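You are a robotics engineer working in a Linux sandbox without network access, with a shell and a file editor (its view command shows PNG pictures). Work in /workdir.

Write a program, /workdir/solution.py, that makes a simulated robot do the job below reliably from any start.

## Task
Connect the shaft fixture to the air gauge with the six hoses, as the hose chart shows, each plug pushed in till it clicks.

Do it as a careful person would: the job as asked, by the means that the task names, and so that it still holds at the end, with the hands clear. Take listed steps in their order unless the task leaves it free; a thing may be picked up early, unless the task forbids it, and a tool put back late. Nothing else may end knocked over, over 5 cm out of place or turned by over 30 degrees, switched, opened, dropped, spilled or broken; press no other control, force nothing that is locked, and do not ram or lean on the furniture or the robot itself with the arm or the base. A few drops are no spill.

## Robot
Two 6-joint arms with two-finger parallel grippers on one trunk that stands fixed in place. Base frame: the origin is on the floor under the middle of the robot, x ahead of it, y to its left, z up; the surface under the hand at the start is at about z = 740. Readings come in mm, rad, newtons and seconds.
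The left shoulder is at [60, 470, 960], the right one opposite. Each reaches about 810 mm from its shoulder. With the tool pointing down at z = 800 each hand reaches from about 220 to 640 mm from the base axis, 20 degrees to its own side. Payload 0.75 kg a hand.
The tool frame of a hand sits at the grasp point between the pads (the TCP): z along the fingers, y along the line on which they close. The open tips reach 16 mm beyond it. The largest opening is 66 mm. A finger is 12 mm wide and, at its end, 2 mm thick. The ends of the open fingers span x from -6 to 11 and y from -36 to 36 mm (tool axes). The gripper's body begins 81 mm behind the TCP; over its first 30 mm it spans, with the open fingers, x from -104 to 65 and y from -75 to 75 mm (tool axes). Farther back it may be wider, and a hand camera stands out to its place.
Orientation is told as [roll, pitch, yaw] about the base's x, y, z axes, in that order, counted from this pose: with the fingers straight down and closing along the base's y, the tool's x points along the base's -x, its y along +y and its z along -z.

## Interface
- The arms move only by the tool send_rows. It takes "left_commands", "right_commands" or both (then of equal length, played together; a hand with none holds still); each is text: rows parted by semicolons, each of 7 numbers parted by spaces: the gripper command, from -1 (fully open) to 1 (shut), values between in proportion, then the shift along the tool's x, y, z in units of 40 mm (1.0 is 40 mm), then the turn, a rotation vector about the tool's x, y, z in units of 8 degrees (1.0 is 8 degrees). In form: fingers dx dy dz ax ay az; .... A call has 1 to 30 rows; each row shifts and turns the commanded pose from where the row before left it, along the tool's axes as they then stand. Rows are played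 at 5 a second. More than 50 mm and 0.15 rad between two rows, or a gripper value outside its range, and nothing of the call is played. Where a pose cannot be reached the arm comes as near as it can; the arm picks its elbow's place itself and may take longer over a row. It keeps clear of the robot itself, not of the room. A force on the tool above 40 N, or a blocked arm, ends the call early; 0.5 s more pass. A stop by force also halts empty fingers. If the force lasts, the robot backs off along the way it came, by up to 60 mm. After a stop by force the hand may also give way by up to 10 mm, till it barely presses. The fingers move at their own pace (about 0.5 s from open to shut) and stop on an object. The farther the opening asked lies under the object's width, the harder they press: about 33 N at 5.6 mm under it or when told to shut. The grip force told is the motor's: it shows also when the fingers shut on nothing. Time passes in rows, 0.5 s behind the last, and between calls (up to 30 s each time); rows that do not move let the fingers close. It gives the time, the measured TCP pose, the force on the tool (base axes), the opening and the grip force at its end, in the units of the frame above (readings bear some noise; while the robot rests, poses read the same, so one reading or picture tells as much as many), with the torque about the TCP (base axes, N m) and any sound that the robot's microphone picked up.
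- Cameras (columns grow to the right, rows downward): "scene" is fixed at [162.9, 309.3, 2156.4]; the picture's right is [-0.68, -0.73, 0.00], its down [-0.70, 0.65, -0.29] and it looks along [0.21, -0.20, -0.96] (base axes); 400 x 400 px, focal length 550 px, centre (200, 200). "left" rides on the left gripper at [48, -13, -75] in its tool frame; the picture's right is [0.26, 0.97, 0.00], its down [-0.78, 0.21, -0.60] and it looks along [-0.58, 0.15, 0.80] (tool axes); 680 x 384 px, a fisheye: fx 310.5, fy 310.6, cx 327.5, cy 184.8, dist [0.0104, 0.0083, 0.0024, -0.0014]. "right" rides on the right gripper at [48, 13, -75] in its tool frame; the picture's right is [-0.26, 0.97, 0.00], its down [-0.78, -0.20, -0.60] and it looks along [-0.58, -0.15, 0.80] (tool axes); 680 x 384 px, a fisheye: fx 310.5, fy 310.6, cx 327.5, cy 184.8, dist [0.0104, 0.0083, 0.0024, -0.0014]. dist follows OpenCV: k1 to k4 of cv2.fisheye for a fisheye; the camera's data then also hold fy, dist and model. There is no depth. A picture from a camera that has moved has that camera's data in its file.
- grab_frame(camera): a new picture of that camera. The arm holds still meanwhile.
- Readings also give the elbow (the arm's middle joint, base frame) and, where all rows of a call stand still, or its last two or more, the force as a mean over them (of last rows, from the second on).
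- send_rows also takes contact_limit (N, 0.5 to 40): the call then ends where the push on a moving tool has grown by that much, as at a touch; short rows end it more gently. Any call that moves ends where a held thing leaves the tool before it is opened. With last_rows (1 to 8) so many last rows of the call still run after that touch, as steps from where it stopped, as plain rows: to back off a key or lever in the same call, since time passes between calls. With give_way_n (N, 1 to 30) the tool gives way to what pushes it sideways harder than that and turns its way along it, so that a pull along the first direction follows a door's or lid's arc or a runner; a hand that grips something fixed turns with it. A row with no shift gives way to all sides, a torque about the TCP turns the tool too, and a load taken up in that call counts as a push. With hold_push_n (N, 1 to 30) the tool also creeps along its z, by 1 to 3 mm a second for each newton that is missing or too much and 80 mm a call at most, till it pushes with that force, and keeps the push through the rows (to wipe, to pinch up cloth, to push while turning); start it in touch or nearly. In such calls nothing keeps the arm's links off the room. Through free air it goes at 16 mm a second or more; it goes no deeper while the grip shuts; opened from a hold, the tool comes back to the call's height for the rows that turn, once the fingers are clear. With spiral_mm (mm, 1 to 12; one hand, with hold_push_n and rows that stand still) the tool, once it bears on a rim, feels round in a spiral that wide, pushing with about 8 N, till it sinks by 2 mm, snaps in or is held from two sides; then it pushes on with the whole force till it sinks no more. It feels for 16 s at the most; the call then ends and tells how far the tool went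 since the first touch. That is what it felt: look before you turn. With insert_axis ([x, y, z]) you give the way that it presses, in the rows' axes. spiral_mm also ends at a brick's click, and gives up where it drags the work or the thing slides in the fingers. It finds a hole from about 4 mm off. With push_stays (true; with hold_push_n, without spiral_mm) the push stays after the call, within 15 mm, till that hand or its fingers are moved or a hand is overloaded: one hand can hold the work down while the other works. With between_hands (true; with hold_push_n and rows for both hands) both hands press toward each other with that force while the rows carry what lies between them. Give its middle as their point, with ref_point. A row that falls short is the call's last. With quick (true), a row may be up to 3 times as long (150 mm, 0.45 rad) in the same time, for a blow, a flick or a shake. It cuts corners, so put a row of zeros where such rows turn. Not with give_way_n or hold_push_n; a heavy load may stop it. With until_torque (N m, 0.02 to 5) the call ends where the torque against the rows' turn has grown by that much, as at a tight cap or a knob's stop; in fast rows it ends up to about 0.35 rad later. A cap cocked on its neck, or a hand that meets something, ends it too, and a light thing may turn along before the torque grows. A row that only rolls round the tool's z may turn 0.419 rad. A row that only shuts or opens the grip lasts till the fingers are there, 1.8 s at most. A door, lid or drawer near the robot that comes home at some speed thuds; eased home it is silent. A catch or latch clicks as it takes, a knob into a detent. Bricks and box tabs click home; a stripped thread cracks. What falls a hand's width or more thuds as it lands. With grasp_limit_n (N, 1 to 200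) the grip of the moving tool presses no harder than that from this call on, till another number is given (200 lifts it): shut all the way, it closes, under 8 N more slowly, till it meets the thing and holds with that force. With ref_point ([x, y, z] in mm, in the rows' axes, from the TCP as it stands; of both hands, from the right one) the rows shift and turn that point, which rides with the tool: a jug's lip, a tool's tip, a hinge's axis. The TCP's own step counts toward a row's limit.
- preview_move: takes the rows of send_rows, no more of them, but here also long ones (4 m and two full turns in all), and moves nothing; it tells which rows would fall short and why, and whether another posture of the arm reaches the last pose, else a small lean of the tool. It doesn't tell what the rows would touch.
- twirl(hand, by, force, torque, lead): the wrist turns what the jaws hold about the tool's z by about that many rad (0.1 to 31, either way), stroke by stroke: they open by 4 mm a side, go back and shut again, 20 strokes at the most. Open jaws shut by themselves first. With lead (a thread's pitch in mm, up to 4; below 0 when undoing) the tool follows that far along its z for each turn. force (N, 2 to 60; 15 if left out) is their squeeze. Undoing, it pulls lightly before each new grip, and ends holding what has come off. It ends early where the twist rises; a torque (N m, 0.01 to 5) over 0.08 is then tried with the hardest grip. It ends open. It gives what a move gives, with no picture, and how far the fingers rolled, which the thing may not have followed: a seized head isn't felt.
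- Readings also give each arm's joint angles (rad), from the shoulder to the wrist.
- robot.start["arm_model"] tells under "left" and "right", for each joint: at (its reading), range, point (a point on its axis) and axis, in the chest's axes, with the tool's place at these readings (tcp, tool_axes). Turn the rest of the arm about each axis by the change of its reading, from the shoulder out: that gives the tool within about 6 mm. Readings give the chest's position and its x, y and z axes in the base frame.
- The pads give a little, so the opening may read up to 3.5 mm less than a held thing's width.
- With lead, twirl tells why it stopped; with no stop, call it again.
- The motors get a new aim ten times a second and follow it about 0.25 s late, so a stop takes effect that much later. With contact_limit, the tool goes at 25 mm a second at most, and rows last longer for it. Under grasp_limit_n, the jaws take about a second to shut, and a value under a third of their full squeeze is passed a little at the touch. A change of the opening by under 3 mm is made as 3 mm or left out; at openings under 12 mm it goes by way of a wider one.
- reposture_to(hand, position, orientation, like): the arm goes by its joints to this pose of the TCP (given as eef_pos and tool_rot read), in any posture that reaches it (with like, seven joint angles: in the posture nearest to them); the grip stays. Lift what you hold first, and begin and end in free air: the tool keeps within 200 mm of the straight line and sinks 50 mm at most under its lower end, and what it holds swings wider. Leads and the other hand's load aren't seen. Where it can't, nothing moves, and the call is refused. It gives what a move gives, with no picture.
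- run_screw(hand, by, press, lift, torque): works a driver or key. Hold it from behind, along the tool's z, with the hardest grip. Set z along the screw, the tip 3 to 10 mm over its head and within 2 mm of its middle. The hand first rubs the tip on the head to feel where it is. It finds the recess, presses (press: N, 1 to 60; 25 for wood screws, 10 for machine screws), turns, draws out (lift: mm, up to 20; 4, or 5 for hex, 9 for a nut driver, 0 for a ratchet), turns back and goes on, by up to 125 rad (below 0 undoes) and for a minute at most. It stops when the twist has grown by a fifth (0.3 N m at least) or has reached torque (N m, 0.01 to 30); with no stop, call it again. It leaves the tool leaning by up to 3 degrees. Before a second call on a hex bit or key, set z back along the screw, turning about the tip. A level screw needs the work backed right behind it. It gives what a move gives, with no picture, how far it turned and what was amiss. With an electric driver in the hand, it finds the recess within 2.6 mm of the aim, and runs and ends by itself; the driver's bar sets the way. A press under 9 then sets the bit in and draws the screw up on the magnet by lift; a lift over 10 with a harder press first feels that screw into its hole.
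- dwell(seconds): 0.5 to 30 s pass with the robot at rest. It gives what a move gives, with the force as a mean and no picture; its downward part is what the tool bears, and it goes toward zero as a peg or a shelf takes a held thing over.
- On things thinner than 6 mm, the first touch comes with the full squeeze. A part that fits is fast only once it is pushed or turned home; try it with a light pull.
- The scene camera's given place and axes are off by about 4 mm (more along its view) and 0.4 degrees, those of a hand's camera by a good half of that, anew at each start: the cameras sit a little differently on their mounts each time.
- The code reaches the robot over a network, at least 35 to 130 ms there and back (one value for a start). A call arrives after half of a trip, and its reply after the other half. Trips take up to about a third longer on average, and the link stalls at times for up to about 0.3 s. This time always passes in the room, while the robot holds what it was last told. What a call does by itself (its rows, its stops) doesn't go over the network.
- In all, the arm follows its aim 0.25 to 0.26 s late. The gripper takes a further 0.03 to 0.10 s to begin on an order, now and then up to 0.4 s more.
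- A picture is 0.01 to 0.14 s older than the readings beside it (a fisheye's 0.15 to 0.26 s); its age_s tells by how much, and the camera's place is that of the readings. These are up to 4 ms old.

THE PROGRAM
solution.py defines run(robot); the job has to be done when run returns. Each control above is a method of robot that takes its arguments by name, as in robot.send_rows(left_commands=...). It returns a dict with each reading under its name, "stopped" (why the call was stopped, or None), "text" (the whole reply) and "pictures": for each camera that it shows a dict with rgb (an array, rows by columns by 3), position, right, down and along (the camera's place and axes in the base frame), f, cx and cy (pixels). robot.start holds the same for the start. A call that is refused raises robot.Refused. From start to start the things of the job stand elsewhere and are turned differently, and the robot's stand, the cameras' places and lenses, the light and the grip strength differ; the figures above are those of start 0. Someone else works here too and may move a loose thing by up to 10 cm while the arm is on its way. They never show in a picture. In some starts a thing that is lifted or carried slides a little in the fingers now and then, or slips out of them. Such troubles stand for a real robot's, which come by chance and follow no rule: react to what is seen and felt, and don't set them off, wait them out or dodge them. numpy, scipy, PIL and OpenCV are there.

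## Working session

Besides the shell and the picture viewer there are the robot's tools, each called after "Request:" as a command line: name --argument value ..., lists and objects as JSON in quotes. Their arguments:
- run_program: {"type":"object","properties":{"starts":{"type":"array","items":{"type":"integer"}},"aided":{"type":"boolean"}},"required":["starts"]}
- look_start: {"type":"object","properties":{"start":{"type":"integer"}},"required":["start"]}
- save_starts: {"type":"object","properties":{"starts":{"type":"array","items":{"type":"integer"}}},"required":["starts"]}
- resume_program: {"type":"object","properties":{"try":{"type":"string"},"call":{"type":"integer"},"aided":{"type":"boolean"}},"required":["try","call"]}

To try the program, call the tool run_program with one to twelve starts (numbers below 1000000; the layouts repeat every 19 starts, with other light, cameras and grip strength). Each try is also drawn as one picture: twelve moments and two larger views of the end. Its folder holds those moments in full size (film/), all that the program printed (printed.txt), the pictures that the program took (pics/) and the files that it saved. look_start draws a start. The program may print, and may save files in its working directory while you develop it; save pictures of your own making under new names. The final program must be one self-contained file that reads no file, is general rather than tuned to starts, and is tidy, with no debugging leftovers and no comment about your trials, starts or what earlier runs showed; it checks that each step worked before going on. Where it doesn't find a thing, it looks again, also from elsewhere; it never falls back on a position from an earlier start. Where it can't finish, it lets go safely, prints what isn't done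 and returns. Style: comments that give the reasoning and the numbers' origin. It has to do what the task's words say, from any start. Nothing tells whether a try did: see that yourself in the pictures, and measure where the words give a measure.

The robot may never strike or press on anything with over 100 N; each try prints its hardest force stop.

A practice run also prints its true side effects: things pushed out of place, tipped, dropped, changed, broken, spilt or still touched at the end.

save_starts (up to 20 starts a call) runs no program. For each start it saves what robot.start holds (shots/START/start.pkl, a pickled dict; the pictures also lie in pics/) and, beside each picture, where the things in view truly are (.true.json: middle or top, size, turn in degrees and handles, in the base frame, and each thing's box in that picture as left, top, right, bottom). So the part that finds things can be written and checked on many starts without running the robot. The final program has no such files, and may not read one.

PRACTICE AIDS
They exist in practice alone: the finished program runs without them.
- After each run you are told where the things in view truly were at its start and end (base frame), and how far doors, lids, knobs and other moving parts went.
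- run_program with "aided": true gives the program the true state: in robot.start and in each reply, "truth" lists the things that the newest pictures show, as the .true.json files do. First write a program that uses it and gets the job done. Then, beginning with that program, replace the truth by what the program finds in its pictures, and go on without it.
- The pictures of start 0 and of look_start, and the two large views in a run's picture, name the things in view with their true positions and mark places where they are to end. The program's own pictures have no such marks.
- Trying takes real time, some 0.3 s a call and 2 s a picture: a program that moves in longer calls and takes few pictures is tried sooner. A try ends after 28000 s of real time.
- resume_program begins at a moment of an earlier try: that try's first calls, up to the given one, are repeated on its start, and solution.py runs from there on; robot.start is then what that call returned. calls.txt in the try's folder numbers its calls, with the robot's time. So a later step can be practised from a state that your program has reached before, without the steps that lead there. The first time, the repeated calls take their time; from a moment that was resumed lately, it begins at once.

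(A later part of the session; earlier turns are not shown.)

Request:
run_program --starts '[54,56,57,58,60,63,64,66,67,68,69,71]'

```text
start 54: the program ran to its end; ended at 1249 s after 726 calls; force stops 1, the hardest at 43 N; side effects: none; picture: runs/030_start54/film.png
truly, at the start (base frame, mm): red air hose middle [283.0, 64.0, 744.0]; red hose plug middle [401.0, 119.0, 747.0], turned 119.0 degrees; red hose plug middle [416.0, 66.0, 747.0], turned 170.0 degrees; blue air hose middle [273.0, -102.0, 743.0]; blue hose plug middle [397.0, -147.0, 747.0], turned 157.0 degrees; blue hose plug middle [367.0, -195.0, 747.0], turned 144.0 degrees; yellow air hose middle [358.0, 164.0, 743.0]; yellow hose plug middle [480.0, 216.0, 747.0], turned -169.0 degrees; yellow hose plug middle [490.0, 161.0, 747.0], turned -168.0 degrees; green air hose middle [298.0, -396.0, 743.0]; green hose plug middle [431.0, -376.0, 747.0], turned -165.0 degrees; green hose plug middle [422.0, -430.0, 747.0], turned -175.0 degrees; black air hose middle [288.0, 12.0, 745.0]; black hose plug middle [415.0, -22.0, 747.0], turned -35.0 degrees; black hose plug middle [391.0, -71.0, 747.0], turned -159.0 degrees; white air hose middle [318.0, -272.0, 743.0]
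truly, at the end (base frame, mm): red air hose middle [420.0, -32.0, 764.0]; red hose plug middle [523.0, 113.0, 785.0], turned -166.0 degrees; red hose plug middle [523.0, -177.0, 785.0], turned -94.0 degrees; blue air hose middle [424.0, -75.0, 762.0]; blue hose plug middle [523.0, 79.0, 785.0], turned -137.0 degrees; blue hose plug middle [523.0, -143.0, 785.0], turned -102.0 degrees; yellow air hose middle [419.0, -98.0, 767.0]; yellow hose plug middle [524.0, 45.0, 785.0], turned 93.0 degrees; yellow hose plug middle [523.0, -245.0, 785.0], turned 89.0 degrees; green air hose middle [426.0, -99.0, 772.0]; green hose plug middle [524.0, -211.0, 785.0], turned -91.0 degrees; green hose plug middle [524.0, 11.0, 785.0], turned -86.0 degrees; black air hose middle [418.0, -164.0, 765.0]; black hose plug middle [523.0, -24.0, 784.0], turned -96.0 degrees; black hose plug middle [524.0, -313.0, 785.0], turned 90.0 degrees; white air hose middle [416.0, -174.0, 760.0]
Setback: stopped in row 16 (right hand): the arm was blocked; the commanded pose is now the measured one.
Setback: stopped in row 13 (right hand): the arm was blocked; the commanded pose is now the measured one.
Setback: stopped in row 1 (right hand): the force on the tool passed its limit at 43 N (the readings are from after the stop); the commanded pose is now the measured one.
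Setback: the fingers did not close on the red plug.
Setback: the plug sits badly in the fingers.
Done: all twelve plugs have clicked in.

start 56: the program ran to its end; ended at 1126 s after 624 calls; force stops 0; side effects: none; picture: runs/030_start56/film.png
truly, at the start (base frame, mm): red air hose middle [288.0, 161.0, 743.0]; red hose plug middle [416.0, 129.0, 747.0], turned 163.0 degrees; red hose plug middle [391.0, 79.0, 747.0], turned 145.0 degrees; blue air hose middle [293.0, -84.0, 743.0]; blue hose plug middle [419.0, -124.0, 747.0], turned 160.0 degrees; blue hose plug middle [392.0, -173.0, 747.0], turned 146.0 degrees; yellow air hose middle [376.0, 239.0, 743.0]; yellow hose plug middle [500.0, 285.0, 747.0], turned -171.0 degrees; yellow hose plug middle [508.0, 229.0, 747.0], turned -172.0 degrees; green air hose middle [286.0, -448.0, 743.0]; green hose plug middle [390.0, -366.0, 747.0], turned -104.0 degrees; green hose plug middle [414.0, -416.0, 747.0], turned -160.0 degrees; black air hose middle [335.0, 67.0, 745.0]; black hose plug middle [463.0, 25.0, 747.0], turned -173.0 degrees; black hose plug middle [431.0, -21.0, 747.0], turned 142.0 degrees; white air hose middle [328.0, -358.0, 743.0]
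truly, at the end (base frame, mm): red air hose middle [420.0, -34.0, 765.0]; red hose plug middle [524.0, 112.0, 785.0], turned 92.0 degrees; red hose plug middle [524.0, -177.0, 785.0], turned -100.0 degrees; blue air hose middle [408.0, -30.0, 762.0]; blue hose plug middle [524.0, 78.0, 785.0], turned -91.0 degrees; blue hose plug middle [524.0, -143.0, 785.0], turned -94.0 degrees; yellow air hose middle [419.0, -98.0, 770.0]; yellow hose plug middle [523.0, 44.0, 785.0], turned 98.0 degrees; yellow hose plug middle [524.0, -245.0, 785.0], turned -90.0 degrees; green air hose middle [412.0, -106.0, 779.0]; green hose plug middle [523.0, -211.0, 785.0], turned 91.0 degrees; green hose plug middle [524.0, 11.0, 785.0], turned 93.0 degrees; black air hose middle [419.0, -164.0, 769.0]; black hose plug middle [524.0, -23.0, 785.0], turned 92.0 degrees; black hose plug middle [524.0, -313.0, 785.0], turned -88.0 degrees; white air hose middle [408.0, -162.0, 762.0]
Setback: stopped in row 9 (right hand): the held thing left the tool; the commanded pose is now the measured one.
Setback: stopped in row 10 (right hand): the held thing left the tool; the commanded pose is now the measured one.
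Done: all twelve plugs have clicked in.

start 57: the program ran to its end; ended at 1095 s after 614 calls; force stops 0; side effects: none; picture: runs/030_start57/film.png
truly, at the start (base frame, mm): red air hose middle [270.0, 98.0, 743.0]; red hose plug middle [402.0, 96.0, 747.0], turned 176.0 degrees; red hose plug middle [389.0, 42.0, 747.0], turned 162.0 degrees; blue air hose middle [292.0, -97.0, 747.0]; blue hose plug middle [425.0, -127.0, 747.0], turned -23.0 degrees; blue hose plug middle [393.0, -174.0, 747.0], turned 98.0 degrees; yellow air hose middle [427.0, 235.0, 743.0]; yellow hose plug middle [551.0, 281.0, 747.0], turned -171.0 degrees; yellow hose plug middle [559.0, 225.0, 747.0], turned -172.0 degrees; green air hose middle [428.0, -361.0, 743.0]; green hose plug middle [557.0, -391.0, 747.0], turned 159.0 degrees; green hose plug middle [533.0, -442.0, 747.0], turned 145.0 degrees; black air hose middle [338.0, -85.0, 744.0]; black hose plug middle [446.0, -9.0, 747.0], turned 123.0 degrees; black hose plug middle [469.0, -61.0, 747.0], turned 134.0 degrees; white air hose middle [331.0, -269.0, 743.0]
truly, at the end (base frame, mm): red air hose middle [424.0, -42.0, 761.0]; red hose plug middle [524.0, 112.0, 785.0], turned 99.0 degrees; red hose plug middle [524.0, -177.0, 785.0], turned 91.0 degrees; blue air hose middle [411.0, -37.0, 760.0]; blue hose plug middle [524.0, 78.0, 785.0], turned 93.0 degrees; blue hose plug middle [524.0, -143.0, 785.0], turned -141.0 degrees; yellow air hose middle [418.0, -101.0, 768.0]; yellow hose plug middle [523.0, 44.0, 785.0], turned 92.0 degrees; yellow hose plug middle [524.0, -245.0, 785.0], turned 163.0 degrees; green air hose middle [420.0, -104.0, 777.0]; green hose plug middle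 [524.0, -211.0, 785.0], turned 89.0 degrees; green hose plug middle [524.0, 10.0, 785.0], turned -86.0 degrees; black air hose middle [438.0, -143.0, 769.0]; black hose plug middle [524.0, -24.0, 785.0], turned 92.0 degrees; black hose plug middle [524.0, -313.0, 785.0], turned 97.0 degrees; white air hose middle [420.0, -189.0, 766.0]
Setback: the fingers did not close on the red plug.
Done: all twelve plugs have clicked in.

start 58: the program ran to its end; ended at 1168 s after 631 calls; force stops 0; side effects: none; picture: runs/030_start58/film.png
truly, at the start (base frame, mm): red air hose middle [302.0, 50.0, 743.0]; red hose plug middle [428.0, 87.0, 747.0], turned -167.0 degrees; red hose plug middle [433.0, 31.0, 747.0], turned 180.0 degrees; blue air hose middle [356.0, -197.0, 743.0]; blue hose plug middle [478.0, -152.0, 747.0], turned -165.0 degrees; blue hose plug middle [491.0, -207.0, 747.0], turned 176.0 degrees; yellow air hose middle [343.0, 236.0, 743.0]; yellow hose plug middle [469.0, 276.0, 747.0], turned -174.0 degrees; yellow hose plug middle [475.0, 220.0, 747.0], turned -175.0 degrees; green air hose middle [425.0, -449.0, 743.0]; green hose plug middle [554.0, -417.0, 747.0], turned -170.0 degrees; green hose plug middle [556.0, -473.0, 747.0], turned 175.0 degrees; black air hose middle [306.0, -70.0, 743.0]; black hose plug middle [438.0, -55.0, 747.0], turned -177.0 degrees; black hose plug middle [432.0, -110.0, 747.0], turned 168.0 degrees; white air hose middle [295.0, -332.0, 743.0]
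truly, at the end (base frame, mm): red air hose middle [421.0, -32.0, 766.0]; red hose plug middle [524.0, 113.0, 785.0], turned 91.0 degrees; red hose plug middle [524.0, -177.0, 785.0], turned -90.0 degrees; blue air hose middle [409.0, -37.0, 762.0]; blue hose plug middle [524.0, 79.0, 785.0], turned -176.0 degrees; blue hose plug middle [524.0, -143.0, 785.0], turned -121.0 degrees; yellow air hose middle [418.0, -101.0, 769.0]; yellow hose plug middle [523.0, 44.0, 785.0], turned 96.0 degrees; yellow hose plug middle [524.0, -245.0, 785.0], turned -168.0 degrees; green air hose middle [425.0, -101.0, 773.0]; green hose plug middle [524.0, -211.0, 785.0], turned 94.0 degrees; green hose plug middle [524.0, 10.0, 785.0], turned -84.0 degrees; black air hose middle [420.0, -169.0, 763.0]; black hose plug middle [524.0, -24.0, 785.0], turned -106.0 degrees; black hose plug middle [524.0, -313.0, 785.0], turned -119.0 degrees; white air hose middle [408.0, -167.0, 761.0]
Done: all twelve plugs have clicked in.

start 60: the program ran to its end; ended at 1151 s after 645 calls; force stops 1, the hardest at 40 N; side effects: none; picture: runs/030_start60/film.png
truly, at the start (base frame, mm): red air hose middle [309.0, 53.0, 743.0]; red hose plug middle [436.0, 86.0, 747.0], turned -169.0 degrees; red hose plug middle [439.0, 30.0, 747.0], turned 178.0 degrees; blue air hose middle [317.0, -95.0, 746.0]; blue hose plug middle [435.0, -146.0, 747.0], turned -98.0 degrees; blue hose plug middle [411.0, -194.0, 747.0], turned -139.0 degrees; yellow air hose middle [320.0, 311.0, 743.0]; yellow hose plug middle [443.0, 264.0, 747.0], turned 148.0 degrees; yellow hose plug middle [413.0, 217.0, 747.0], turned 146.0 degrees; green air hose middle [352.0, -399.0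, 743.0]; green hose plug middle [481.0, -370.0, 747.0], turned -171.0 degrees; green hose plug middle [481.0, -426.0, 747.0], turned 174.0 degrees; black air hose middle [329.0, -53.0, 744.0]; black hose plug middle [453.0, -7.0, 747.0], turned 110.0 degrees; black hose plug middle [461.0, -62.0, 747.0], turned 102.0 degrees; white air hose middle [288.0, -267.0, 743.0]
truly, at the end (base frame, mm): red air hose middle [430.0, -54.0, 766.0]; red hose plug middle [524.0, 112.0, 785.0], turned -133.0 degrees; red hose plug middle [523.0, -177.0, 784.0], turned 92.0 degrees; blue air hose middle [408.0, -34.0, 762.0]; blue hose plug middle [524.0, 78.0, 785.0], turned -105.0 degrees; blue hose plug middle [524.0, -143.0, 785.0], turned 91.0 degrees; yellow air hose middle [418.0, -101.0, 769.0]; yellow hose plug middle [523.0, 44.0, 785.0], turned 114.0 degrees; yellow hose plug middle [524.0, -245.0, 785.0], turned 96.0 degrees; green air hose middle [423.0, -100.0, 775.0]; green hose plug middle [523.0, -211.0, 785.0], turned 92.0 degrees; green hose plug middle [523.0, 10.0, 786.0], turned -82.0 degrees; black air hose middle [423.0, -164.0, 763.0]; black hose plug middle [524.0, -24.0, 785.0], turned -94.0 degrees; black hose plug middle [524.0, -313.0, 785.0], turned 90.0 degrees; white air hose middle [410.0, -178.0, 762.0]
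Setback: the plug sits badly in the fingers.
Setback: stopped in row 13 (right hand): the force on the tool passed its limit at 40 N (the readings are from after the stop); the commanded pose is now the measured one.
Done: all twelve plugs have clicked in.

start 63: the program ran to its end; ended at 1323 s after 702 calls; force stops 0; side effects: none; picture: runs/030_start63/film.png
truly, at the start (base frame, mm): red air hose middle [311.0, 128.0, 743.0]; red hose plug middle [445.0, 135.0, 747.0], turned -93.0 degrees; red hose plug middle [431.0, 80.0, 747.0], turned 157.0 degrees; blue air hose middle [361.0, -232.0, 743.0]; blue hose plug middle [464.0, -150.0, 747.0], turned -144.0 degrees; blue hose plug middle [489.0, -201.0, 747.0], turned -158.0 degrees; yellow air hose middle [417.0, 200.0, 743.0]; yellow hose plug middle [514.0, 282.0, 747.0], turned -125.0 degrees; yellow hose plug middle [548.0, 237.0, 747.0], turned -135.0 degrees; green air hose middle [370.0, -480.0, 743.0]; green hose plug middle [482.0, -409.0, 747.0], turned -151.0 degrees; green hose plug middle [501.0, -462.0, 747.0], turned -167.0 degrees; black air hose middle [331.0, 33.0, 743.0]; black hose plug middle [462.0, 25.0, 747.0], turned -179.0 degrees; black hose plug middle [448.0, -29.0, 747.0], turned 169.0 degrees; white air hose middle [306.0, -368.0, 743.0]
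truly, at the end (base frame, mm): red air hose middle [419.0, -36.0, 764.0]; red hose plug middle [523.0, 112.0, 785.0], turned 103.0 degrees; red hose plug middle [523.0, -177.0, 785.0], turned 167.0 degrees; blue air hose middle [410.0, -33.0, 759.0]; blue hose plug middle [524.0, 79.0, 785.0], turned -149.0 degrees; blue hose plug middle [523.0, -143.0, 785.0], turned -171.0 degrees; yellow air hose middle [419.0, -97.0, 770.0]; yellow hose plug middle [524.0, 44.0, 785.0], turned 98.0 degrees; yellow hose plug middle [523.0, -245.0, 785.0], turned 98.0 degrees; green air hose middle [425.0, -100.0, 774.0]; green hose plug middle [524.0, -211.0, 785.0], turned -91.0 degrees; green hose plug middle [524.0, 10.0, 785.0], turned -84.0 degrees; black air hose middle [418.0, -163.0, 768.0]; black hose plug middle [524.0, -24.0, 785.0], turned 93.0 degrees; black hose plug middle [523.0, -313.0, 785.0], turned 90.0 degrees; white air hose middle [408.0, -173.0, 763.0]
Setback: the black plug has moved out of reach.
Setback: the black plug has moved out of reach.
Setback: the fingers did not close on the black hose.
Done: all twelve plugs have clicked in.

start 64: the program ran to its end; ended at 1323 s after 709 calls; force stops 0; side effects: none; picture: runs/030_start64/film.png
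truly, at the start (base frame, mm): red air hose middle [280.0, 74.0, 743.0]; red hose plug middle [409.0, 98.0, 747.0], turned -173.0 degrees; red hose plug middle [408.0, 42.0, 747.0], turned 174.0 degrees; blue air hose middle [367.0, -149.0, 743.0]; blue hose plug middle [496.0, -122.0, 747.0], turned -171.0 degrees; blue hose plug middle [495.0, -178.0, 747.0], turned 175.0 degrees; yellow air hose middle [399.0, 248.0, 743.0]; yellow hose plug middle [524.0, 206.0, 747.0], turned 150.0 degrees; yellow hose plug middle [496.0, 158.0, 747.0], turned 149.0 degrees; green air hose middle [281.0, -389.0, 743.0]; green hose plug middle [413.0, -400.0, 747.0], turned 172.0 degrees; green hose plug middle [396.0, -454.0, 747.0], turned 156.0 degrees; black air hose middle [352.0, 6.0, 743.0]; black hose plug middle [486.0, 18.0, 747.0], turned 176.0 degrees; black hose plug middle [473.0, -36.0, 747.0], turned 162.0 degrees; white air hose middle [295.0, -253.0, 743.0]
truly, at the end (base frame, mm): red air hose middle [418.0, -31.0, 767.0]; red hose plug middle [523.0, 112.0, 785.0], turned -104.0 degrees; red hose plug middle [523.0, -177.0, 785.0], turned -93.0 degrees; blue air hose middle [410.0, -49.0, 763.0]; blue hose plug middle [524.0, 78.0, 785.0], turned 92.0 degrees; blue hose plug middle [523.0, -143.0, 785.0], turned -165.0 degrees; yellow air hose middle [418.0, -101.0, 768.0]; yellow hose plug middle [523.0, 44.0, 785.0], turned 97.0 degrees; yellow hose plug middle [523.0, -245.0, 785.0], turned -177.0 degrees; green air hose middle [426.0, -100.0, 776.0]; green hose plug middle [524.0, -211.0, 785.0], turned -62.0 degrees; green hose plug middle [524.0, 11.0, 785.0], turned -89.0 degrees; black air hose middle [459.0, -157.0, 779.0]; black hose plug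 middle [523.0, -313.0, 785.0], turned -87.0 degrees; black hose plug middle [523.0, -24.0, 785.0], turned 94.0 degrees; white air hose middle [408.0, -161.0, 761.0]
Setback: the blue plug has moved out of reach.
Setback: the plug sits badly in the fingers.
Done: all twelve plugs have clicked in.

start 66: the program ran to its end; ended at 1150 s after 654 calls; force stops 0; side effects: none; picture: runs/030_start66/film.png
truly, at the start (base frame, mm): red air hose middle [338.0, 39.0, 743.0]; red hose plug middle [461.0, 86.0, 747.0], turned -162.0 degrees; red hose plug middle [469.0, 31.0, 747.0], turned -176.0 degrees; blue air hose middle [362.0, -223.0, 743.0]; blue hose plug middle [476.0, -157.0, 747.0], turned -154.0 degrees; blue hose plug middle [493.0, -211.0, 747.0], turned -165.0 degrees; yellow air hose middle [424.0, 245.0, 743.0]; yellow hose plug middle [556.0, 241.0, 747.0], turned 167.0 degrees; yellow hose plug middle [542.0, 187.0, 747.0], turned 166.0 degrees; green air hose middle [399.0, -326.0, 745.0]; green hose plug middle [518.0, -368.0, 747.0], turned 85.0 degrees; green hose plug middle [486.0, -414.0, 747.0], turned 178.0 degrees; black air hose middle [303.0, -121.0, 743.0]; black hose plug middle [404.0, -35.0, 747.0], turned -143.0 degrees; black hose plug middle [430.0, -85.0, 747.0], turned -158.0 degrees; white air hose middle [277.0, -338.0, 743.0]
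truly, at the end (base frame, mm): red air hose middle [421.0, -33.0, 765.0]; red hose plug middle [524.0, 113.0, 785.0], turned -90.0 degrees; red hose plug middle [524.0, -177.0, 785.0], turned 90.0 degrees; blue air hose middle [411.0, -48.0, 766.0]; blue hose plug middle [523.0, 79.0, 785.0], turned 91.0 degrees; blue hose plug middle [524.0, -143.0, 785.0], turned -92.0 degrees; yellow air hose middle [420.0, -98.0, 768.0]; yellow hose plug middle [524.0, 44.0, 785.0], turned 96.0 degrees; yellow hose plug middle [523.0, -245.0, 785.0], turned 95.0 degrees; green air hose middle [415.0, -111.0, 780.0]; green hose plug middle [524.0, -211.0, 785.0], turned 90.0 degrees; green hose plug middle [524.0, 10.0, 785.0], turned -85.0 degrees; black air hose middle [419.0, -165.0, 762.0]; black hose plug middle [523.0, -24.0, 785.0], turned -97.0 degrees; black hose plug middle [524.0, -313.0, 785.0], turned -93.0 degrees; white air hose middle [417.0, -157.0, 763.0]
Setback: stopped in row 6 (right hand): the held thing left the tool; the commanded pose is now the measured one.
Setback: the fingers did not close on the red plug.
Done: all twelve plugs have clicked in.

start 67: the program ran to its end; ended at 1794 s after 1043 calls; force stops 2, the hardest at 44 N; side effects: none; picture: runs/030_start67/film.png
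truly, at the start (base frame, mm): red air hose middle [299.0, 34.0, 746.0]; red hose plug middle [417.0, 103.0, 747.0], turned 18.0 degrees; red hose plug middle [426.0, 46.0, 747.0], turned 23.0 degrees; blue air hose middle [276.0, -209.0, 746.0]; blue hose plug middle [375.0, -120.0, 747.0], turned 29.0 degrees; blue hose plug middle [405.0, -176.0, 747.0], turned 26.0 degrees; yellow air hose middle [362.0, 208.0, 743.0]; yellow hose plug middle [484.0, 258.0, 747.0], turned -169.0 degrees; yellow hose plug middle [494.0, 203.0, 747.0], turned -170.0 degrees; green air hose middle [387.0, -482.0, 743.0]; green hose plug middle [485.0, -393.0, 747.0], turned -141.0 degrees; green hose plug middle [513.0, -441.0, 747.0], turned -156.0 degrees; black air hose middle [332.0, 44.0, 745.0]; black hose plug middle [451.0, -12.0, 747.0], turned 139.0 degrees; black hose plug middle [418.0, -56.0, 747.0], turned 69.0 degrees; white air hose middle [335.0, -213.0, 744.0]
truly, at the end (base frame, mm): red air hose middle [468.0, -32.0, 781.0]; red hose plug middle [522.0, 112.0, 785.0], turned -86.0 degrees; red hose plug middle [517.0, -176.0, 783.0], turned 81.0 degrees; blue air hose middle [477.0, -29.0, 766.0]; blue hose plug middle [524.0, 79.0, 784.0], turned 93.0 degrees; blue hose plug middle [524.0, -143.0, 785.0], turned -135.0 degrees; yellow air hose middle [419.0, -101.0, 764.0]; yellow hose plug middle [523.0, 44.0, 785.0], turned 93.0 degrees; yellow hose plug middle [523.0, -245.0, 785.0], turned 107.0 degrees; green air hose middle [426.0, -99.0, 768.0]; green hose plug middle [524.0, -211.0, 785.0], turned -123.0 degrees; green hose plug middle [524.0, 11.0, 785.0], turned -89.0 degrees; black air hose middle [448.0, -156.0, 773.0]; black hose plug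 middle [524.0, -23.0, 785.0], turned 91.0 degrees; black hose plug middle [522.0, -313.0, 785.0], turned -92.0 degrees; white air hose middle [471.0, -127.0, 760.0]
Setback: the plug sits badly in the fingers.
Setback: the fingers did not close on the black plug.
Setback: the fingers did not close on the black plug.
Setback: the fingers did not close on the red plug.
Setback: the red plug is not where it was.
Setback: stopped in row 9 (left hand): the force on the tool passed its limit at 44 N (the readings are from after the stop); the commanded pose is now the measured one.
Setback: stopped in row 8 (left hand): the force on the tool passed its limit at 40 N (the readings are from after the stop); the commanded pose is now the measured one.
Setback at socket 2: stopped in row 7 (right hand): the arm was blocked; the commanded pose is now the measured one.
Setback: stopped in row 4 (right hand): the held thing left the tool; the commanded pose is now the measured one.
Setback: the plug in socket 2 does not click.
Setback: the plug in socket 2 does not click.
Setback: the plug in socket 2 does not click.
Not done: no plug has clicked into socket 2

start 68: the program ran to its end; ended at 1231 s after 697 calls; force stops 0; side effects: none; picture: runs/030_start68/film.png
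truly, at the start (base frame, mm): red air hose middle [291.0, 28.0, 743.0]; red hose plug middle [389.0, 117.0, 747.0], turned -141.0 degrees; red hose plug middle [417.0, 68.0, 747.0], turned -155.0 degrees; blue air hose middle [295.0, -216.0, 743.0]; blue hose plug middle [393.0, -127.0, 747.0], turned 31.0 degrees; blue hose plug middle [421.0, -176.0, 747.0], turned -151.0 degrees; yellow air hose middle [309.0, 228.0, 743.0]; yellow hose plug middle [441.0, 223.0, 747.0], turned 167.0 degrees; yellow hose plug middle [428.0, 169.0, 747.0], turned 166.0 degrees; green air hose middle [417.0, -529.0, 743.0]; green hose plug middle [515.0, -440.0, 747.0], turned -142.0 degrees; green hose plug middle [543.0, -489.0, 747.0], turned -157.0 degrees; black air hose middle [358.0, -117.0, 743.0]; black hose plug middle [476.0, -57.0, 747.0], turned -158.0 degrees; black hose plug middle [490.0, -112.0, 747.0], turned -170.0 degrees; white air hose middle [332.0, -312.0, 743.0]
truly, at the end (base frame, mm): red air hose middle [435.0, -62.0, 770.0]; red hose plug middle [522.0, 112.0, 785.0], turned 120.0 degrees; red hose plug middle [524.0, -178.0, 785.0], turned 93.0 degrees; blue air hose middle [407.0, -37.0, 762.0]; blue hose plug middle [523.0, 78.0, 785.0], turned -114.0 degrees; blue hose plug middle [523.0, -143.0, 785.0], turned 161.0 degrees; yellow air hose middle [418.0, -102.0, 770.0]; yellow hose plug middle [524.0, 44.0, 785.0], turned 93.0 degrees; yellow hose plug middle [522.0, -245.0, 785.0], turned 48.0 degrees; green air hose middle [424.0, -100.0, 775.0]; green hose plug middle [524.0, -211.0, 785.0], turned -80.0 degrees; green hose plug middle [524.0, 11.0, 785.0], turned -89.0 degrees; black air hose middle [428.0, -151.0, 767.0]; black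 hose plug middle [524.0, -23.0, 785.0], turned -93.0 degrees; black hose plug middle [524.0, -313.0, 785.0], turned -90.0 degrees; white air hose middle [411.0, -167.0, 759.0]
Setback: the plug sits badly in the fingers.
Done: all twelve plugs have clicked in.

start 69: the program ran to its end; ended at 1357 s after 756 calls; force stops 0; side effects: none; picture: runs/030_start69/film.png
truly, at the start (base frame, mm): red air hose middle [339.0, 138.0, 743.0]; red hose plug middle [466.0, 101.0, 747.0], turned 160.0 degrees; red hose plug middle [439.0, 52.0, 747.0], turned 147.0 degrees; blue air hose middle [285.0, -137.0, 747.0]; blue hose plug middle [424.0, -117.0, 747.0], turned 5.0 degrees; blue hose plug middle [401.0, -178.0, 748.0], turned 8.0 degrees; yellow air hose middle [404.0, 255.0, 743.0]; yellow hose plug middle [533.0, 286.0, 747.0], turned -178.0 degrees; yellow hose plug middle [534.0, 230.0, 747.0], turned -179.0 degrees; green air hose middle [448.0, -360.0, 743.0]; green hose plug middle [549.0, -445.0, 747.0], turned 147.0 degrees; black air hose middle [361.0, -127.0, 746.0]; black hose plug middle [478.0, -65.0, 747.0], turned -78.0 degrees; black hose plug middle [493.0, -120.0, 747.0], turned -89.0 degrees; white air hose middle [320.0, -167.0, 748.0]; white hose plug middle [434.0, -231.0, 747.0], turned 50.0 degrees
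truly, at the end (base frame, mm): red air hose middle [423.0, -27.0, 761.0]; red hose plug middle [524.0, -177.0, 785.0], turned -168.0 degrees; blue air hose middle [440.0, -70.0, 775.0]; blue hose plug middle [523.0, 78.0, 785.0], turned 114.0 degrees; blue hose plug middle [524.0, -143.0, 785.0], turned -125.0 degrees; yellow air hose middle [419.0, -101.0, 766.0]; yellow hose plug middle [523.0, 45.0, 785.0], turned 151.0 degrees; yellow hose plug middle [524.0, -245.0, 785.0], turned 62.0 degrees; green air hose middle [414.0, -108.0, 780.0]; green hose plug middle [524.0, -211.0, 785.0], turned 90.0 degrees; green hose plug middle [523.0, 11.0, 785.0], turned -87.0 degrees; black air hose middle [434.0, -154.0, 772.0]; black hose plug middle [524.0, -24.0, 785.0], turned 92.0 degrees; black hose plug middle [524.0, -312.0, 785.0], turned 88.0 degrees; white air hose middle [413.0, -182.0, 762.0]; white hose plug middle [524.0, -58.0, 785.0], turned -93.0 degrees
Setback: the black plug is not where it was.
Setback: the fingers did not close on the black plug.
Setback: the plug sits badly in the fingers.
Setback: the plug sits badly in the fingers.
Done: all twelve plugs have clicked in.

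start 71: the program ran to its end; ended at 1014 s after 559 calls; force stops 0; side effects: none; picture: runs/030_start71/film.png
truly, at the start (base frame, mm): red air hose middle [299.0, 1.0, 746.0]; red hose plug middle [401.0, 83.0, 747.0], turned -43.0 degrees; red hose plug middle [427.0, 37.0, 747.0], turned 29.0 degrees; blue air hose middle [282.0, -209.0, 743.0]; blue hose plug middle [403.0, -158.0, 747.0], turned -164.0 degrees; blue hose plug middle [416.0, -213.0, 747.0], turned 176.0 degrees; yellow air hose middle [337.0, 188.0, 743.0]; yellow hose plug middle [469.0, 197.0, 747.0], turned 173.0 degrees; yellow hose plug middle [461.0, 142.0, 747.0], turned 172.0 degrees; green air hose middle [278.0, -446.0, 743.0]; green hose plug middle [389.0, -373.0, 747.0], turned -151.0 degrees; green hose plug middle [409.0, -426.0, 747.0], turned -165.0 degrees; black air hose middle [301.0, -9.0, 744.0]; black hose plug middle [436.0, -17.0, 747.0], turned 159.0 degrees; black hose plug middle [415.0, -72.0, 747.0], turned -3.0 degrees; white air hose middle [357.0, -295.0, 743.0]
truly, at the end (base frame, mm): red air hose middle [422.0, -34.0, 764.0]; red hose plug middle [524.0, 112.0, 785.0], turned -160.0 degrees; red hose plug middle [523.0, -177.0, 785.0], turned -82.0 degrees; blue air hose middle [408.0, -34.0, 761.0]; blue hose plug middle [523.0, 78.0, 785.0], turned -91.0 degrees; blue hose plug middle [523.0, -143.0, 785.0], turned 92.0 degrees; yellow air hose middle [419.0, -100.0, 767.0]; yellow hose plug middle [524.0, 45.0, 785.0], turned 94.0 degrees; yellow hose plug middle [524.0, -245.0, 785.0], turned -122.0 degrees; green air hose middle [418.0, -103.0, 781.0]; green hose plug middle [524.0, -211.0, 785.0], turned 90.0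 degrees; green hose plug middle [524.0, 10.0, 785.0], turned 91.0 degrees; black air hose middle [419.0, -167.0, 766.0]; black hose plug middle [524.0, -24.0, 785.0], turned 99.0 degrees; black hose plug middle [524.0, -313.0, 785.0], turned -162.0 degrees; white air hose middle [409.0, -174.0, 761.0]
Done: all twelve plugs have clicked in.
```

```bash
cd /workdir && ls runs | tail -20 && ls runs/030_start67 runs/030_start67/film && ls runs/030_start67/pics | wc -l && cat runs/030_start67/printed.txt
```

```text
029_start43
029_start44
029_start46
029_start48
029_start50
029_start51
029_start53
029_start55
030_start54
030_start56
030_start57
030_start58
030_start60
030_start63
030_start64
030_start66
030_start67
030_start68
030_start69
030_start71
runs/030_start67:
calls.txt
film
film.png
pics
printed.txt
solution.py

runs/030_start67/film:
00_0s.png
01_48s.png
02_108s.png
03_171s.png
04_267s.png
05_414s.png
06_635s.png
07_782s.png
08_967s.png
09_1192s.png
10_1467s.png
11_1794s.png
380
Setback: the plug sits badly in the fingers.
Setback: the fingers did not close on the black plug.
Setback: the fingers did not close on the black plug.
Setback: the fingers did not close on the red plug.
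Setback: the red plug is not where it was.
Setback: stopped in row 9 (left hand): the force on the tool passed its limit at 44 N (the readings are from after the stop); the commanded pose is now the measured one.
Setback: stopped in row 8 (left hand): the force on the tool passed its limit at 40 N (the readings are from after the stop); the commanded pose is now the measured one.
Setback at socket 2: stopped in row 7 (right hand): the arm was blocked; the commanded pose is now the measured one.
Setback: stopped in row 4 (right hand): the held thing left the tool; the commanded pose is now the measured one.
Setback: the plug in socket 2 does not click.
Setback: the plug in socket 2 does not click.
Setback: the plug in socket 2 does not click.
Not done: no plug has clicked into socket 2
```

View /workdir/runs/030_start67/film.png

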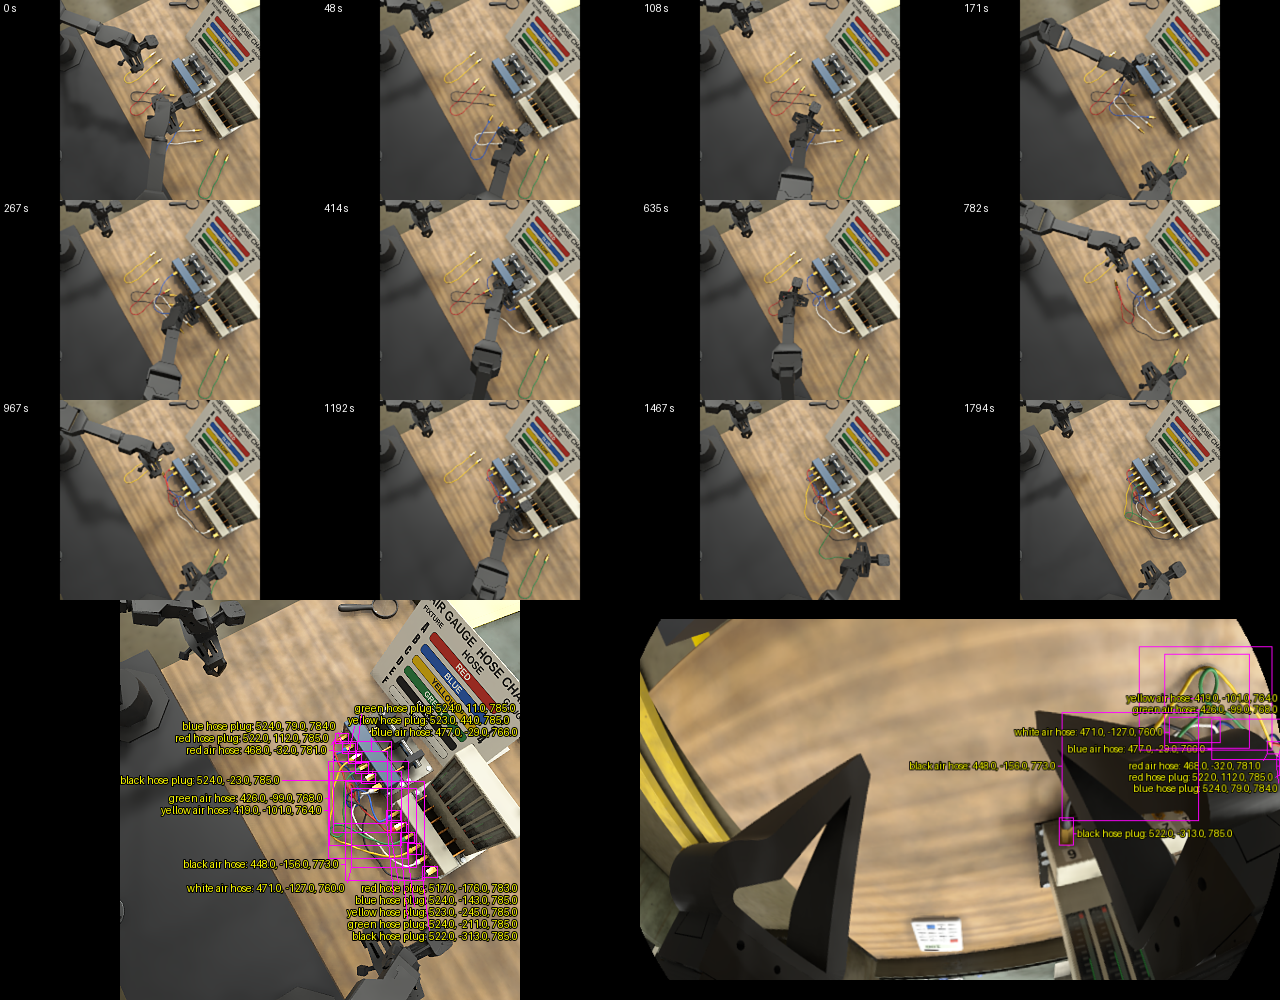

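```bash
cd /workdir && head -c 1500 runs/030_start67/calls.txt; echo; wc -l runs/030_start67/calls.txt; grep -n -i "blocked\|left the tool\|passed its limit" runs/030_start67/calls.txt | cut -c1-300; ls runs/030_start67/pics | head -20; ls runs/030_start67/pics | tail -5
```

```text
1 1.8 s reposture_to
2 3.5 s reposture_to
3 5.1 s send_rows
4 5.2 s grab_frame
5 7.8 s send_rows
6 7.9 s grab_frame
7 10.1 s send_rows
8 10.2 s grab_frame
9 11.9 s send_rows
10 12.0 s grab_frame
11 13.9 s send_rows
12 14.0 s grab_frame
13 16.0 s send_rows
14 16.1 s grab_frame
15 18.5 s send_rows
16 18.6 s grab_frame
17 21.2 s send_rows
18 21.3 s grab_frame
19 23.6 s send_rows
20 23.6 s grab_frame
21 25.5 s send_rows
22 25.6 s grab_frame
23 29.2 s send_rows
24 29.3 s grab_frame
25 32.2 s send_rows
26 32.3 s grab_frame
27 35.6 s send_rows
28 35.7 s grab_frame
29 39.9 s send_rows
30 41.5 s send_rows
31 41.6 s grab_frame
32 44.2 s send_rows
33 44.3 s grab_frame
34 46.0 s send_rows
35 46.0 s grab_frame
36 48.0 s send_rows
37 48.0 s grab_frame
38 50.3 s send_rows
39 50.4 s grab_frame
40 52.9 s send_rows
41 53.0 s grab_frame
42 55.6 s send_rows
43 55.7 s grab_frame
44 58.0 s send_rows
45 58.1 s grab_frame
46 59.9 s send_rows
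47 60.0 s grab_frame
48 62.9 s send_rows
49 63.0 s grab_frame
50 64.8 s send_rows
51 64.9 s grab_frame
52 67.2 s send_rows
53 67.3 s grab_frame
54 69.6 s send_rows
55 69.7 s grab_frame
56 73.6 s send_rows
57 73.6 s grab_frame
58 76.9 s send_rows
59 77.0 s grab_frame
60 80.5 s send_rows
61 80.5 s grab_frame
62 85.2 s send_rows
63 88.2 s send_rows
64 88.3 s grab_frame
65 90.1 s send_rows
66 90.2 s grab_frame
67 93.0 s send_rows
68 96.8 s send_rows
69 96.9 s grab_frame
70 101.9 s send_rows
71 102.0 s grab_frame
72 104.8 s send_rows
73 106.3 s send_rows
74 107.7 s s
1043 runs/030_start67/calls.txt
000_left.json
000_left.png
000_right.json
000_right.png
000_scene.json
000_scene.png
005_left.json
005_left.png
007_left.json
007_left.png
010_left.json
010_left.png
012_left.json
012_left.png
014_left.json
014_left.png
017_left.json
017_left.png
019_left.json
019_left.png
995_left.png
997_left.json
997_left.png
999_left.json
999_left.png
```

```bash
cd /workdir && wc -l src/*.py && cat src/60_job.py
```

```text
   155 src/10_base.py
   145 src/15_shapes.py
   328 src/20_survey.py
   234 src/25_plugs.py
   217 src/30_arm.py
    99 src/35_setup.py
   111 src/37_chart.py
   154 src/40_grasp.py
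   135 src/45_insert.py
   366 src/50_handling.py
   267 src/60_job.py
  2211 total
# ==================================================================================================
# The job
# ==================================================================================================

def relay_place(side):
    """Where the arm of this side hands a plug over: both reach it, the taker with some to spare."""
    return np.array([425.0, -35.0 * side, BENCH_Z + PLUG_RADIUS])


def left_and_right(plugs):
    """A hose's ends as they lie when one looks along its plugs."""
    ahead = unit(plugs[0].R[:, 0] + plugs[1].R[:, 0] + [0.3, 0, 0])
    return sorted(plugs, key=lambda plug: np.cross(plug.p, ahead)[2])


class Job(Handling):
    """What to do in which order."""

    def __init__(self, robot):
        super().__init__(Rig(robot))
        self.chart = {}                                 # colour -> its socket on the fixture and on the gauge
        self.depths = dict.fromkeys(SOCKETS, 10.0)      # how deep each plug was last seen in its socket

    def attempt(self, step, *arguments):
        """Do a step; after a setback, get the hand clear. Tells whether the step worked."""
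        try:
            step(*arguments)
            return True
        except TROUBLES as trouble:
            print(f"Setback: {trouble}.")
        try:
            self.recover()
        except TROUBLES as trouble:
            print(f"Setback while getting clear: {trouble}.")
        return False

    # ---- getting to know the bench

    def prepare(self):
        """Find the sockets and the plugs, calibrate both arms on the way, and read the chart."""
        for arm in self.arms:
            arm.set_aim(arm.solve(*parked(arm)))
        for sweep in SWEEPS:
            for arm in self.arms:
                self.attempt(self.explore, arm, sweep)
            self.takers = {socket: arms_for(self.arms, socket) for socket in SOCKETS}
            if all(self.takers.values()):
                break
        else:
            raise Setback("not all sockets were found within reach")
        if not any(self.attempt(self.study_chart) for _ in range(2)):
            raise Setback("without the chart no hose can be connected")

    def explore(self, arm, sweep):
        self.use(arm)
        if arm.hand not in self.survey.anchors:
            anchor_camera(arm)
        survey_blocks(arm, sweep)
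        if arm.blocks:
            for x, y in ((400, 330), (430, 200), (380, 40)):
                self.travel((np.array([x, arm.side * y, 980.0]), tool_axes(0.0)), rest=3)
                self.scan()

    def study_chart(self):
        self.use(self.rig.arms["left"])
        self.chart = read_chart(self.active)

    def empty(self, colour):
        return [socket for socket in self.chart[colour] if socket not in self.survey.filled]

    # ---- the order of the hoses

    def future_loop(self, colour):
        """Points along the V in which a hose will lie once both its ends are plugged in."""
        straight = 34.0     # so far a hose keeps the direction of its plug, whose boot ends 36 mm out
        a, b = (self.survey.socket(*socket) for socket in self.chart[colour])
        inward = self.survey.block("fixture")[1]
        a, b = a - 36 * inward, b - 36 * inward
        sag = np.sqrt(max(0.0, (HOSE_LENGTH / 2 - straight) ** 2 - np.linalg.norm(a - b) ** 2 / 4))
        corners = np.array([a, a, (a + b) / 2, b, b]) - np.outer([0, straight, straight + sag, straight, 0], inward)
        return np.linspace(corners[:-1], corners[1:], 20).reshape(-1, 3)

    def needed_places(self, colour):
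        """Where the fingers will have to go down for this hose."""
        plugs = self.known(colour, len(self.empty(colour)))
        places = [plug.p for plug in plugs]
        ends = zip(left_and_right(plugs) if len(plugs) == 2 else plugs, self.empty(colour))
        return places + [relay_place(np.sign(plug.p[1] - self.survey.socket(*socket)[1])) for plug, socket in ends
                         if not any(grasp_for_socket(arm, plug, socket) for arm in self.takers[socket])]

    def next_hose(self, colours):
        """The first of the order in which plugged hoses cover the least of what is still to be
        gripped; other things equal, the hoses that lie nearest to their sockets come first."""
        loops = {colour: self.future_loop(colour) for colour in colours}
        places = {colour: self.needed_places(colour) for colour in colours}

        def gap(place, colour):
            return np.linalg.norm((loops[colour] - place)[:, :2], axis=1).min()

        far = {colour: max([abs(place[1] - loops[colour][:, 1].mean()) for place in places[colour]], default=1e3)
               for colour in colours}
        cost = {(first, later): sum(ramp(-gap(place, first), -50, -15) for place in places[later])
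                + 0.3 * ramp(far[first] - far[later], 0, 200)
                for first, later in itertools.permutations(colours, 2)}
        order = min(itertools.permutations(colours),
                    key=lambda order: sum(map(cost.get, itertools.combinations(order, 2))))
        log("note", "order", [c[:3] for c in order], round(sum(map(cost.get, itertools.combinations(order, 2))), 1))
        return order[0]

    # ---- one hose

    def next_end(self, colour, plugs):
        """Which plug goes into which socket next. The hoses are stiff and bent to a U, and curl
        up over their neighbours unless the left end goes to the left socket. One that lies wholly
        beyond its sockets can't be dragged in that way, though, without burying its other end."""
        empty = self.empty(colour)
        if len(plugs) < 2:
            return plugs[0], min(empty, key=lambda socket: np.linalg.norm(self.survey.socket(*socket) - plugs[0].p))
        left, right = left_and_right(plugs)
        left_socket, right_socket = sorted(empty, key=lambda socket: -self.survey.socket(*socket)[1])
        left_y, right_y = self.survey.socket(*left_socket)[1], self.survey.socket(*right_socket)[1]
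        if left.p[1] < right_y - 60:
            return left, right_socket
        one_arm = set(self.takers[left_socket]) & set(self.takers[right_socket])
        nearer = abs(right.p[1] - right_y) < abs(left.p[1] - left_y)
        if right.p[1] > left_y + 20 or (one_arm and nearer and left.p[1] > right_y + 10):
            return right, right_socket
        return left, left_socket

    def advance(self, colour, stuck):
        """Plug in one end of a hose, or else lay it where the arm for its socket can take it."""
        plugs = self.search(colour, len(self.empty(colour)))
        if not plugs:
            raise Setback(f"no {colour} plug is in sight")
        plug, socket = self.next_end(colour, plugs)
        log("note", label(socket), plug.p[:2].round().astype(int).tolist(), round(np.degrees(plug.yaw)))
        if stuck:
            return self.tug(plug)
        for arm in self.takers[socket]:
            if grasp_for_socket(arm, plug, socket, slack=16):
                self.pick(arm, plug, lambda plug: grasp_for_socket(arm, plug, socket))
                return self.insert(socket, colour)
        others = [other.p for other in plugs if other is not plug]
        others += [self.survey.socket(*other) for other in self.chart[colour] if other in self.survey.filled]
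        self.relay(plug, socket, others[0][1] if others else plug.p[1])

    def relay(self, plug, socket, tail_y):
        """Lay a plug where an arm for its socket can take it; its hose's other end lies at tail_y."""
        takers = self.takers[socket]
        givers = sorted(self.arms, key=lambda arm: (arm not in takers, -arm.side * plug.p[1]))
        giver = next((arm for arm in givers if any_grasp(arm, plug, slack=16)), None)
        if giver is None:
            return self.tug(plug)
        wish = relay_place(giver.side)
        if giver in takers:
            wish[1] = giver.side * np.clip(giver.side * plug.p[1], 40, 350)
        self.use(giver)
        bench = self.look_at(wish + [0, 30 * giver.side, 0], height=240)
        hold = Hold.between(any_grasp(giver, plug), plug)

        def heading_at(p):
            """Once let go, a plug swings to point away from its hose's other end: by about
            13 degrees for each 100 mm between them, give or take 25."""
            return np.clip(0.0022 * (p[1] - tail_y), -0.7, 0.7)

        def risk(p, yaw):
            """That the plug settles where no taker reaches it."""
            settled = [Plug(p + [0, shift * giver.side, 0], plug_axes(yaw + swing), plug.colour)
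                       for shift, swing in ((0, 0), (20, 0), (0, 0.4), (0, -0.4))]
            return 1.5 * sum(not any(arm.reaches(*grasp_pose(other, lean, 0), 18)
                                     for arm in takers for lean in (0.33, 0.5)) for other in settled)

        for p, yaw in bench.spots(wish, heading_at, risk):
            laid, lying = self.heading_to_put(giver, hold, p, yaw), Plug(p, plug_axes(yaw), plug.colour)
            if laid is not None and any(grasp_for_socket(arm, lying, socket, 20) for arm in takers):
                self.pick(giver, plug, lambda plug: any_grasp(giver, plug))
                return self.put_down(p, laid, plug.colour)
        raise Setback(f"there is no place to hand over the {plug.colour} plug")

    def secure(self, socket):
        """Make sure of a plugged socket. A plug that hasn't clicked rests only 2 to 4 mm short,
        too little to be sure of in a picture; so it has to have clicked, and to be seen in place."""
        for attempt in range(4):
            depth = self.depth_in(socket)
            self.depths[socket] = depth or self.depths[socket]
            if depth == 0:
                self.haunts[self.survey.filled.pop(socket)] = self.survey.socket(*socket) - [70, 0, 0]
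                self.clicked.discard(socket)
                raise Setback(f"socket {label(socket)} is empty")
            if socket in self.clicked and (depth is None or depth > Insertion.SEATED - 5.5 or attempt):
                return
            if attempt < 3:
                takers = self.takers[socket]
                self.seat(takers[attempt % len(takers)], socket, min(self.depths[socket], 10.5))
        raise Setback(f"the plug in socket {label(socket)} does not click")

    def has_popped(self):
        return len(self.clicked) > self.rig.clicks - self.rig.pops

    def review(self):
        """Look at all plugged sockets, since later work may have pulled a plug out. If that
        leaves a pop unexplained, a plug has only left its catch: then they get another push,
        those first that stand out the most, till one clicks."""
        for socket in sorted(self.survey.filled):
            self.attempt(self.secure, socket)
        for socket in sorted(self.clicked, key=self.depths.get):
            if self.has_popped():
                self.attempt(self.seat, self.takers[socket][0], socket, min(self.depths[socket], 10.5))
        self.rig.pops = min(self.rig.pops, self.rig.clicks - len(self.clicked))

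    def connect(self, colour):
        """Plug in both ends of a hose; after two setbacks in a row, shift the plug by its hose.
        It pays to keep at it: each further hose would cover this one."""
        setbacks = 0
        for _ in range(14):
            empty = self.empty(colour)
            if not empty:
                return
            log("=====", colour)
            checkpoint(self)
            setbacks = 0 if self.attempt(self.advance, colour, setbacks % 3 == 2) else setbacks + 1
            for socket in empty:
                if socket in self.survey.filled:
                    self.attempt(self.secure, socket)
            if self.has_popped():
                self.review()

    def undone(self):
        return [socket for socket in SOCKETS if socket not in self.clicked]

    def work(self):
        """Hose after hose, with a few turns to spare for plugs that are pulled out again. One
        that fails waits for the next round."""
        for _ in range(3):
            failed = []
            for _ in range(len(self.chart) + 3):
                todo = [colour for colour in self.chart if self.empty(colour) and colour not in failed]
                if not todo:
                    break
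                colour = self.next_hose(todo)
                self.connect(colour)
                if self.empty(colour):
                    failed.append(colour)
            log("=====", "check")
            checkpoint(self)
            self.review()
            if not self.undone():
                return

    def finish(self):
        """Leave the hands open and clear of the work, and say how the job stands."""
        if self.active is not None:
            any(self.attempt(self.park) for _ in range(3))
        if self.undone():
            print("Not done: no plug has clicked into socket", ", ".join(map(label, self.undone())))
        else:
            print("Done: all twelve plugs have clicked in.")


def run(robot):
    job = Job(robot)
    try:
        job.prepare()
        job.work()
    except TROUBLES as trouble:
        print(f"Giving up: {trouble}.")
    job.finish()
```

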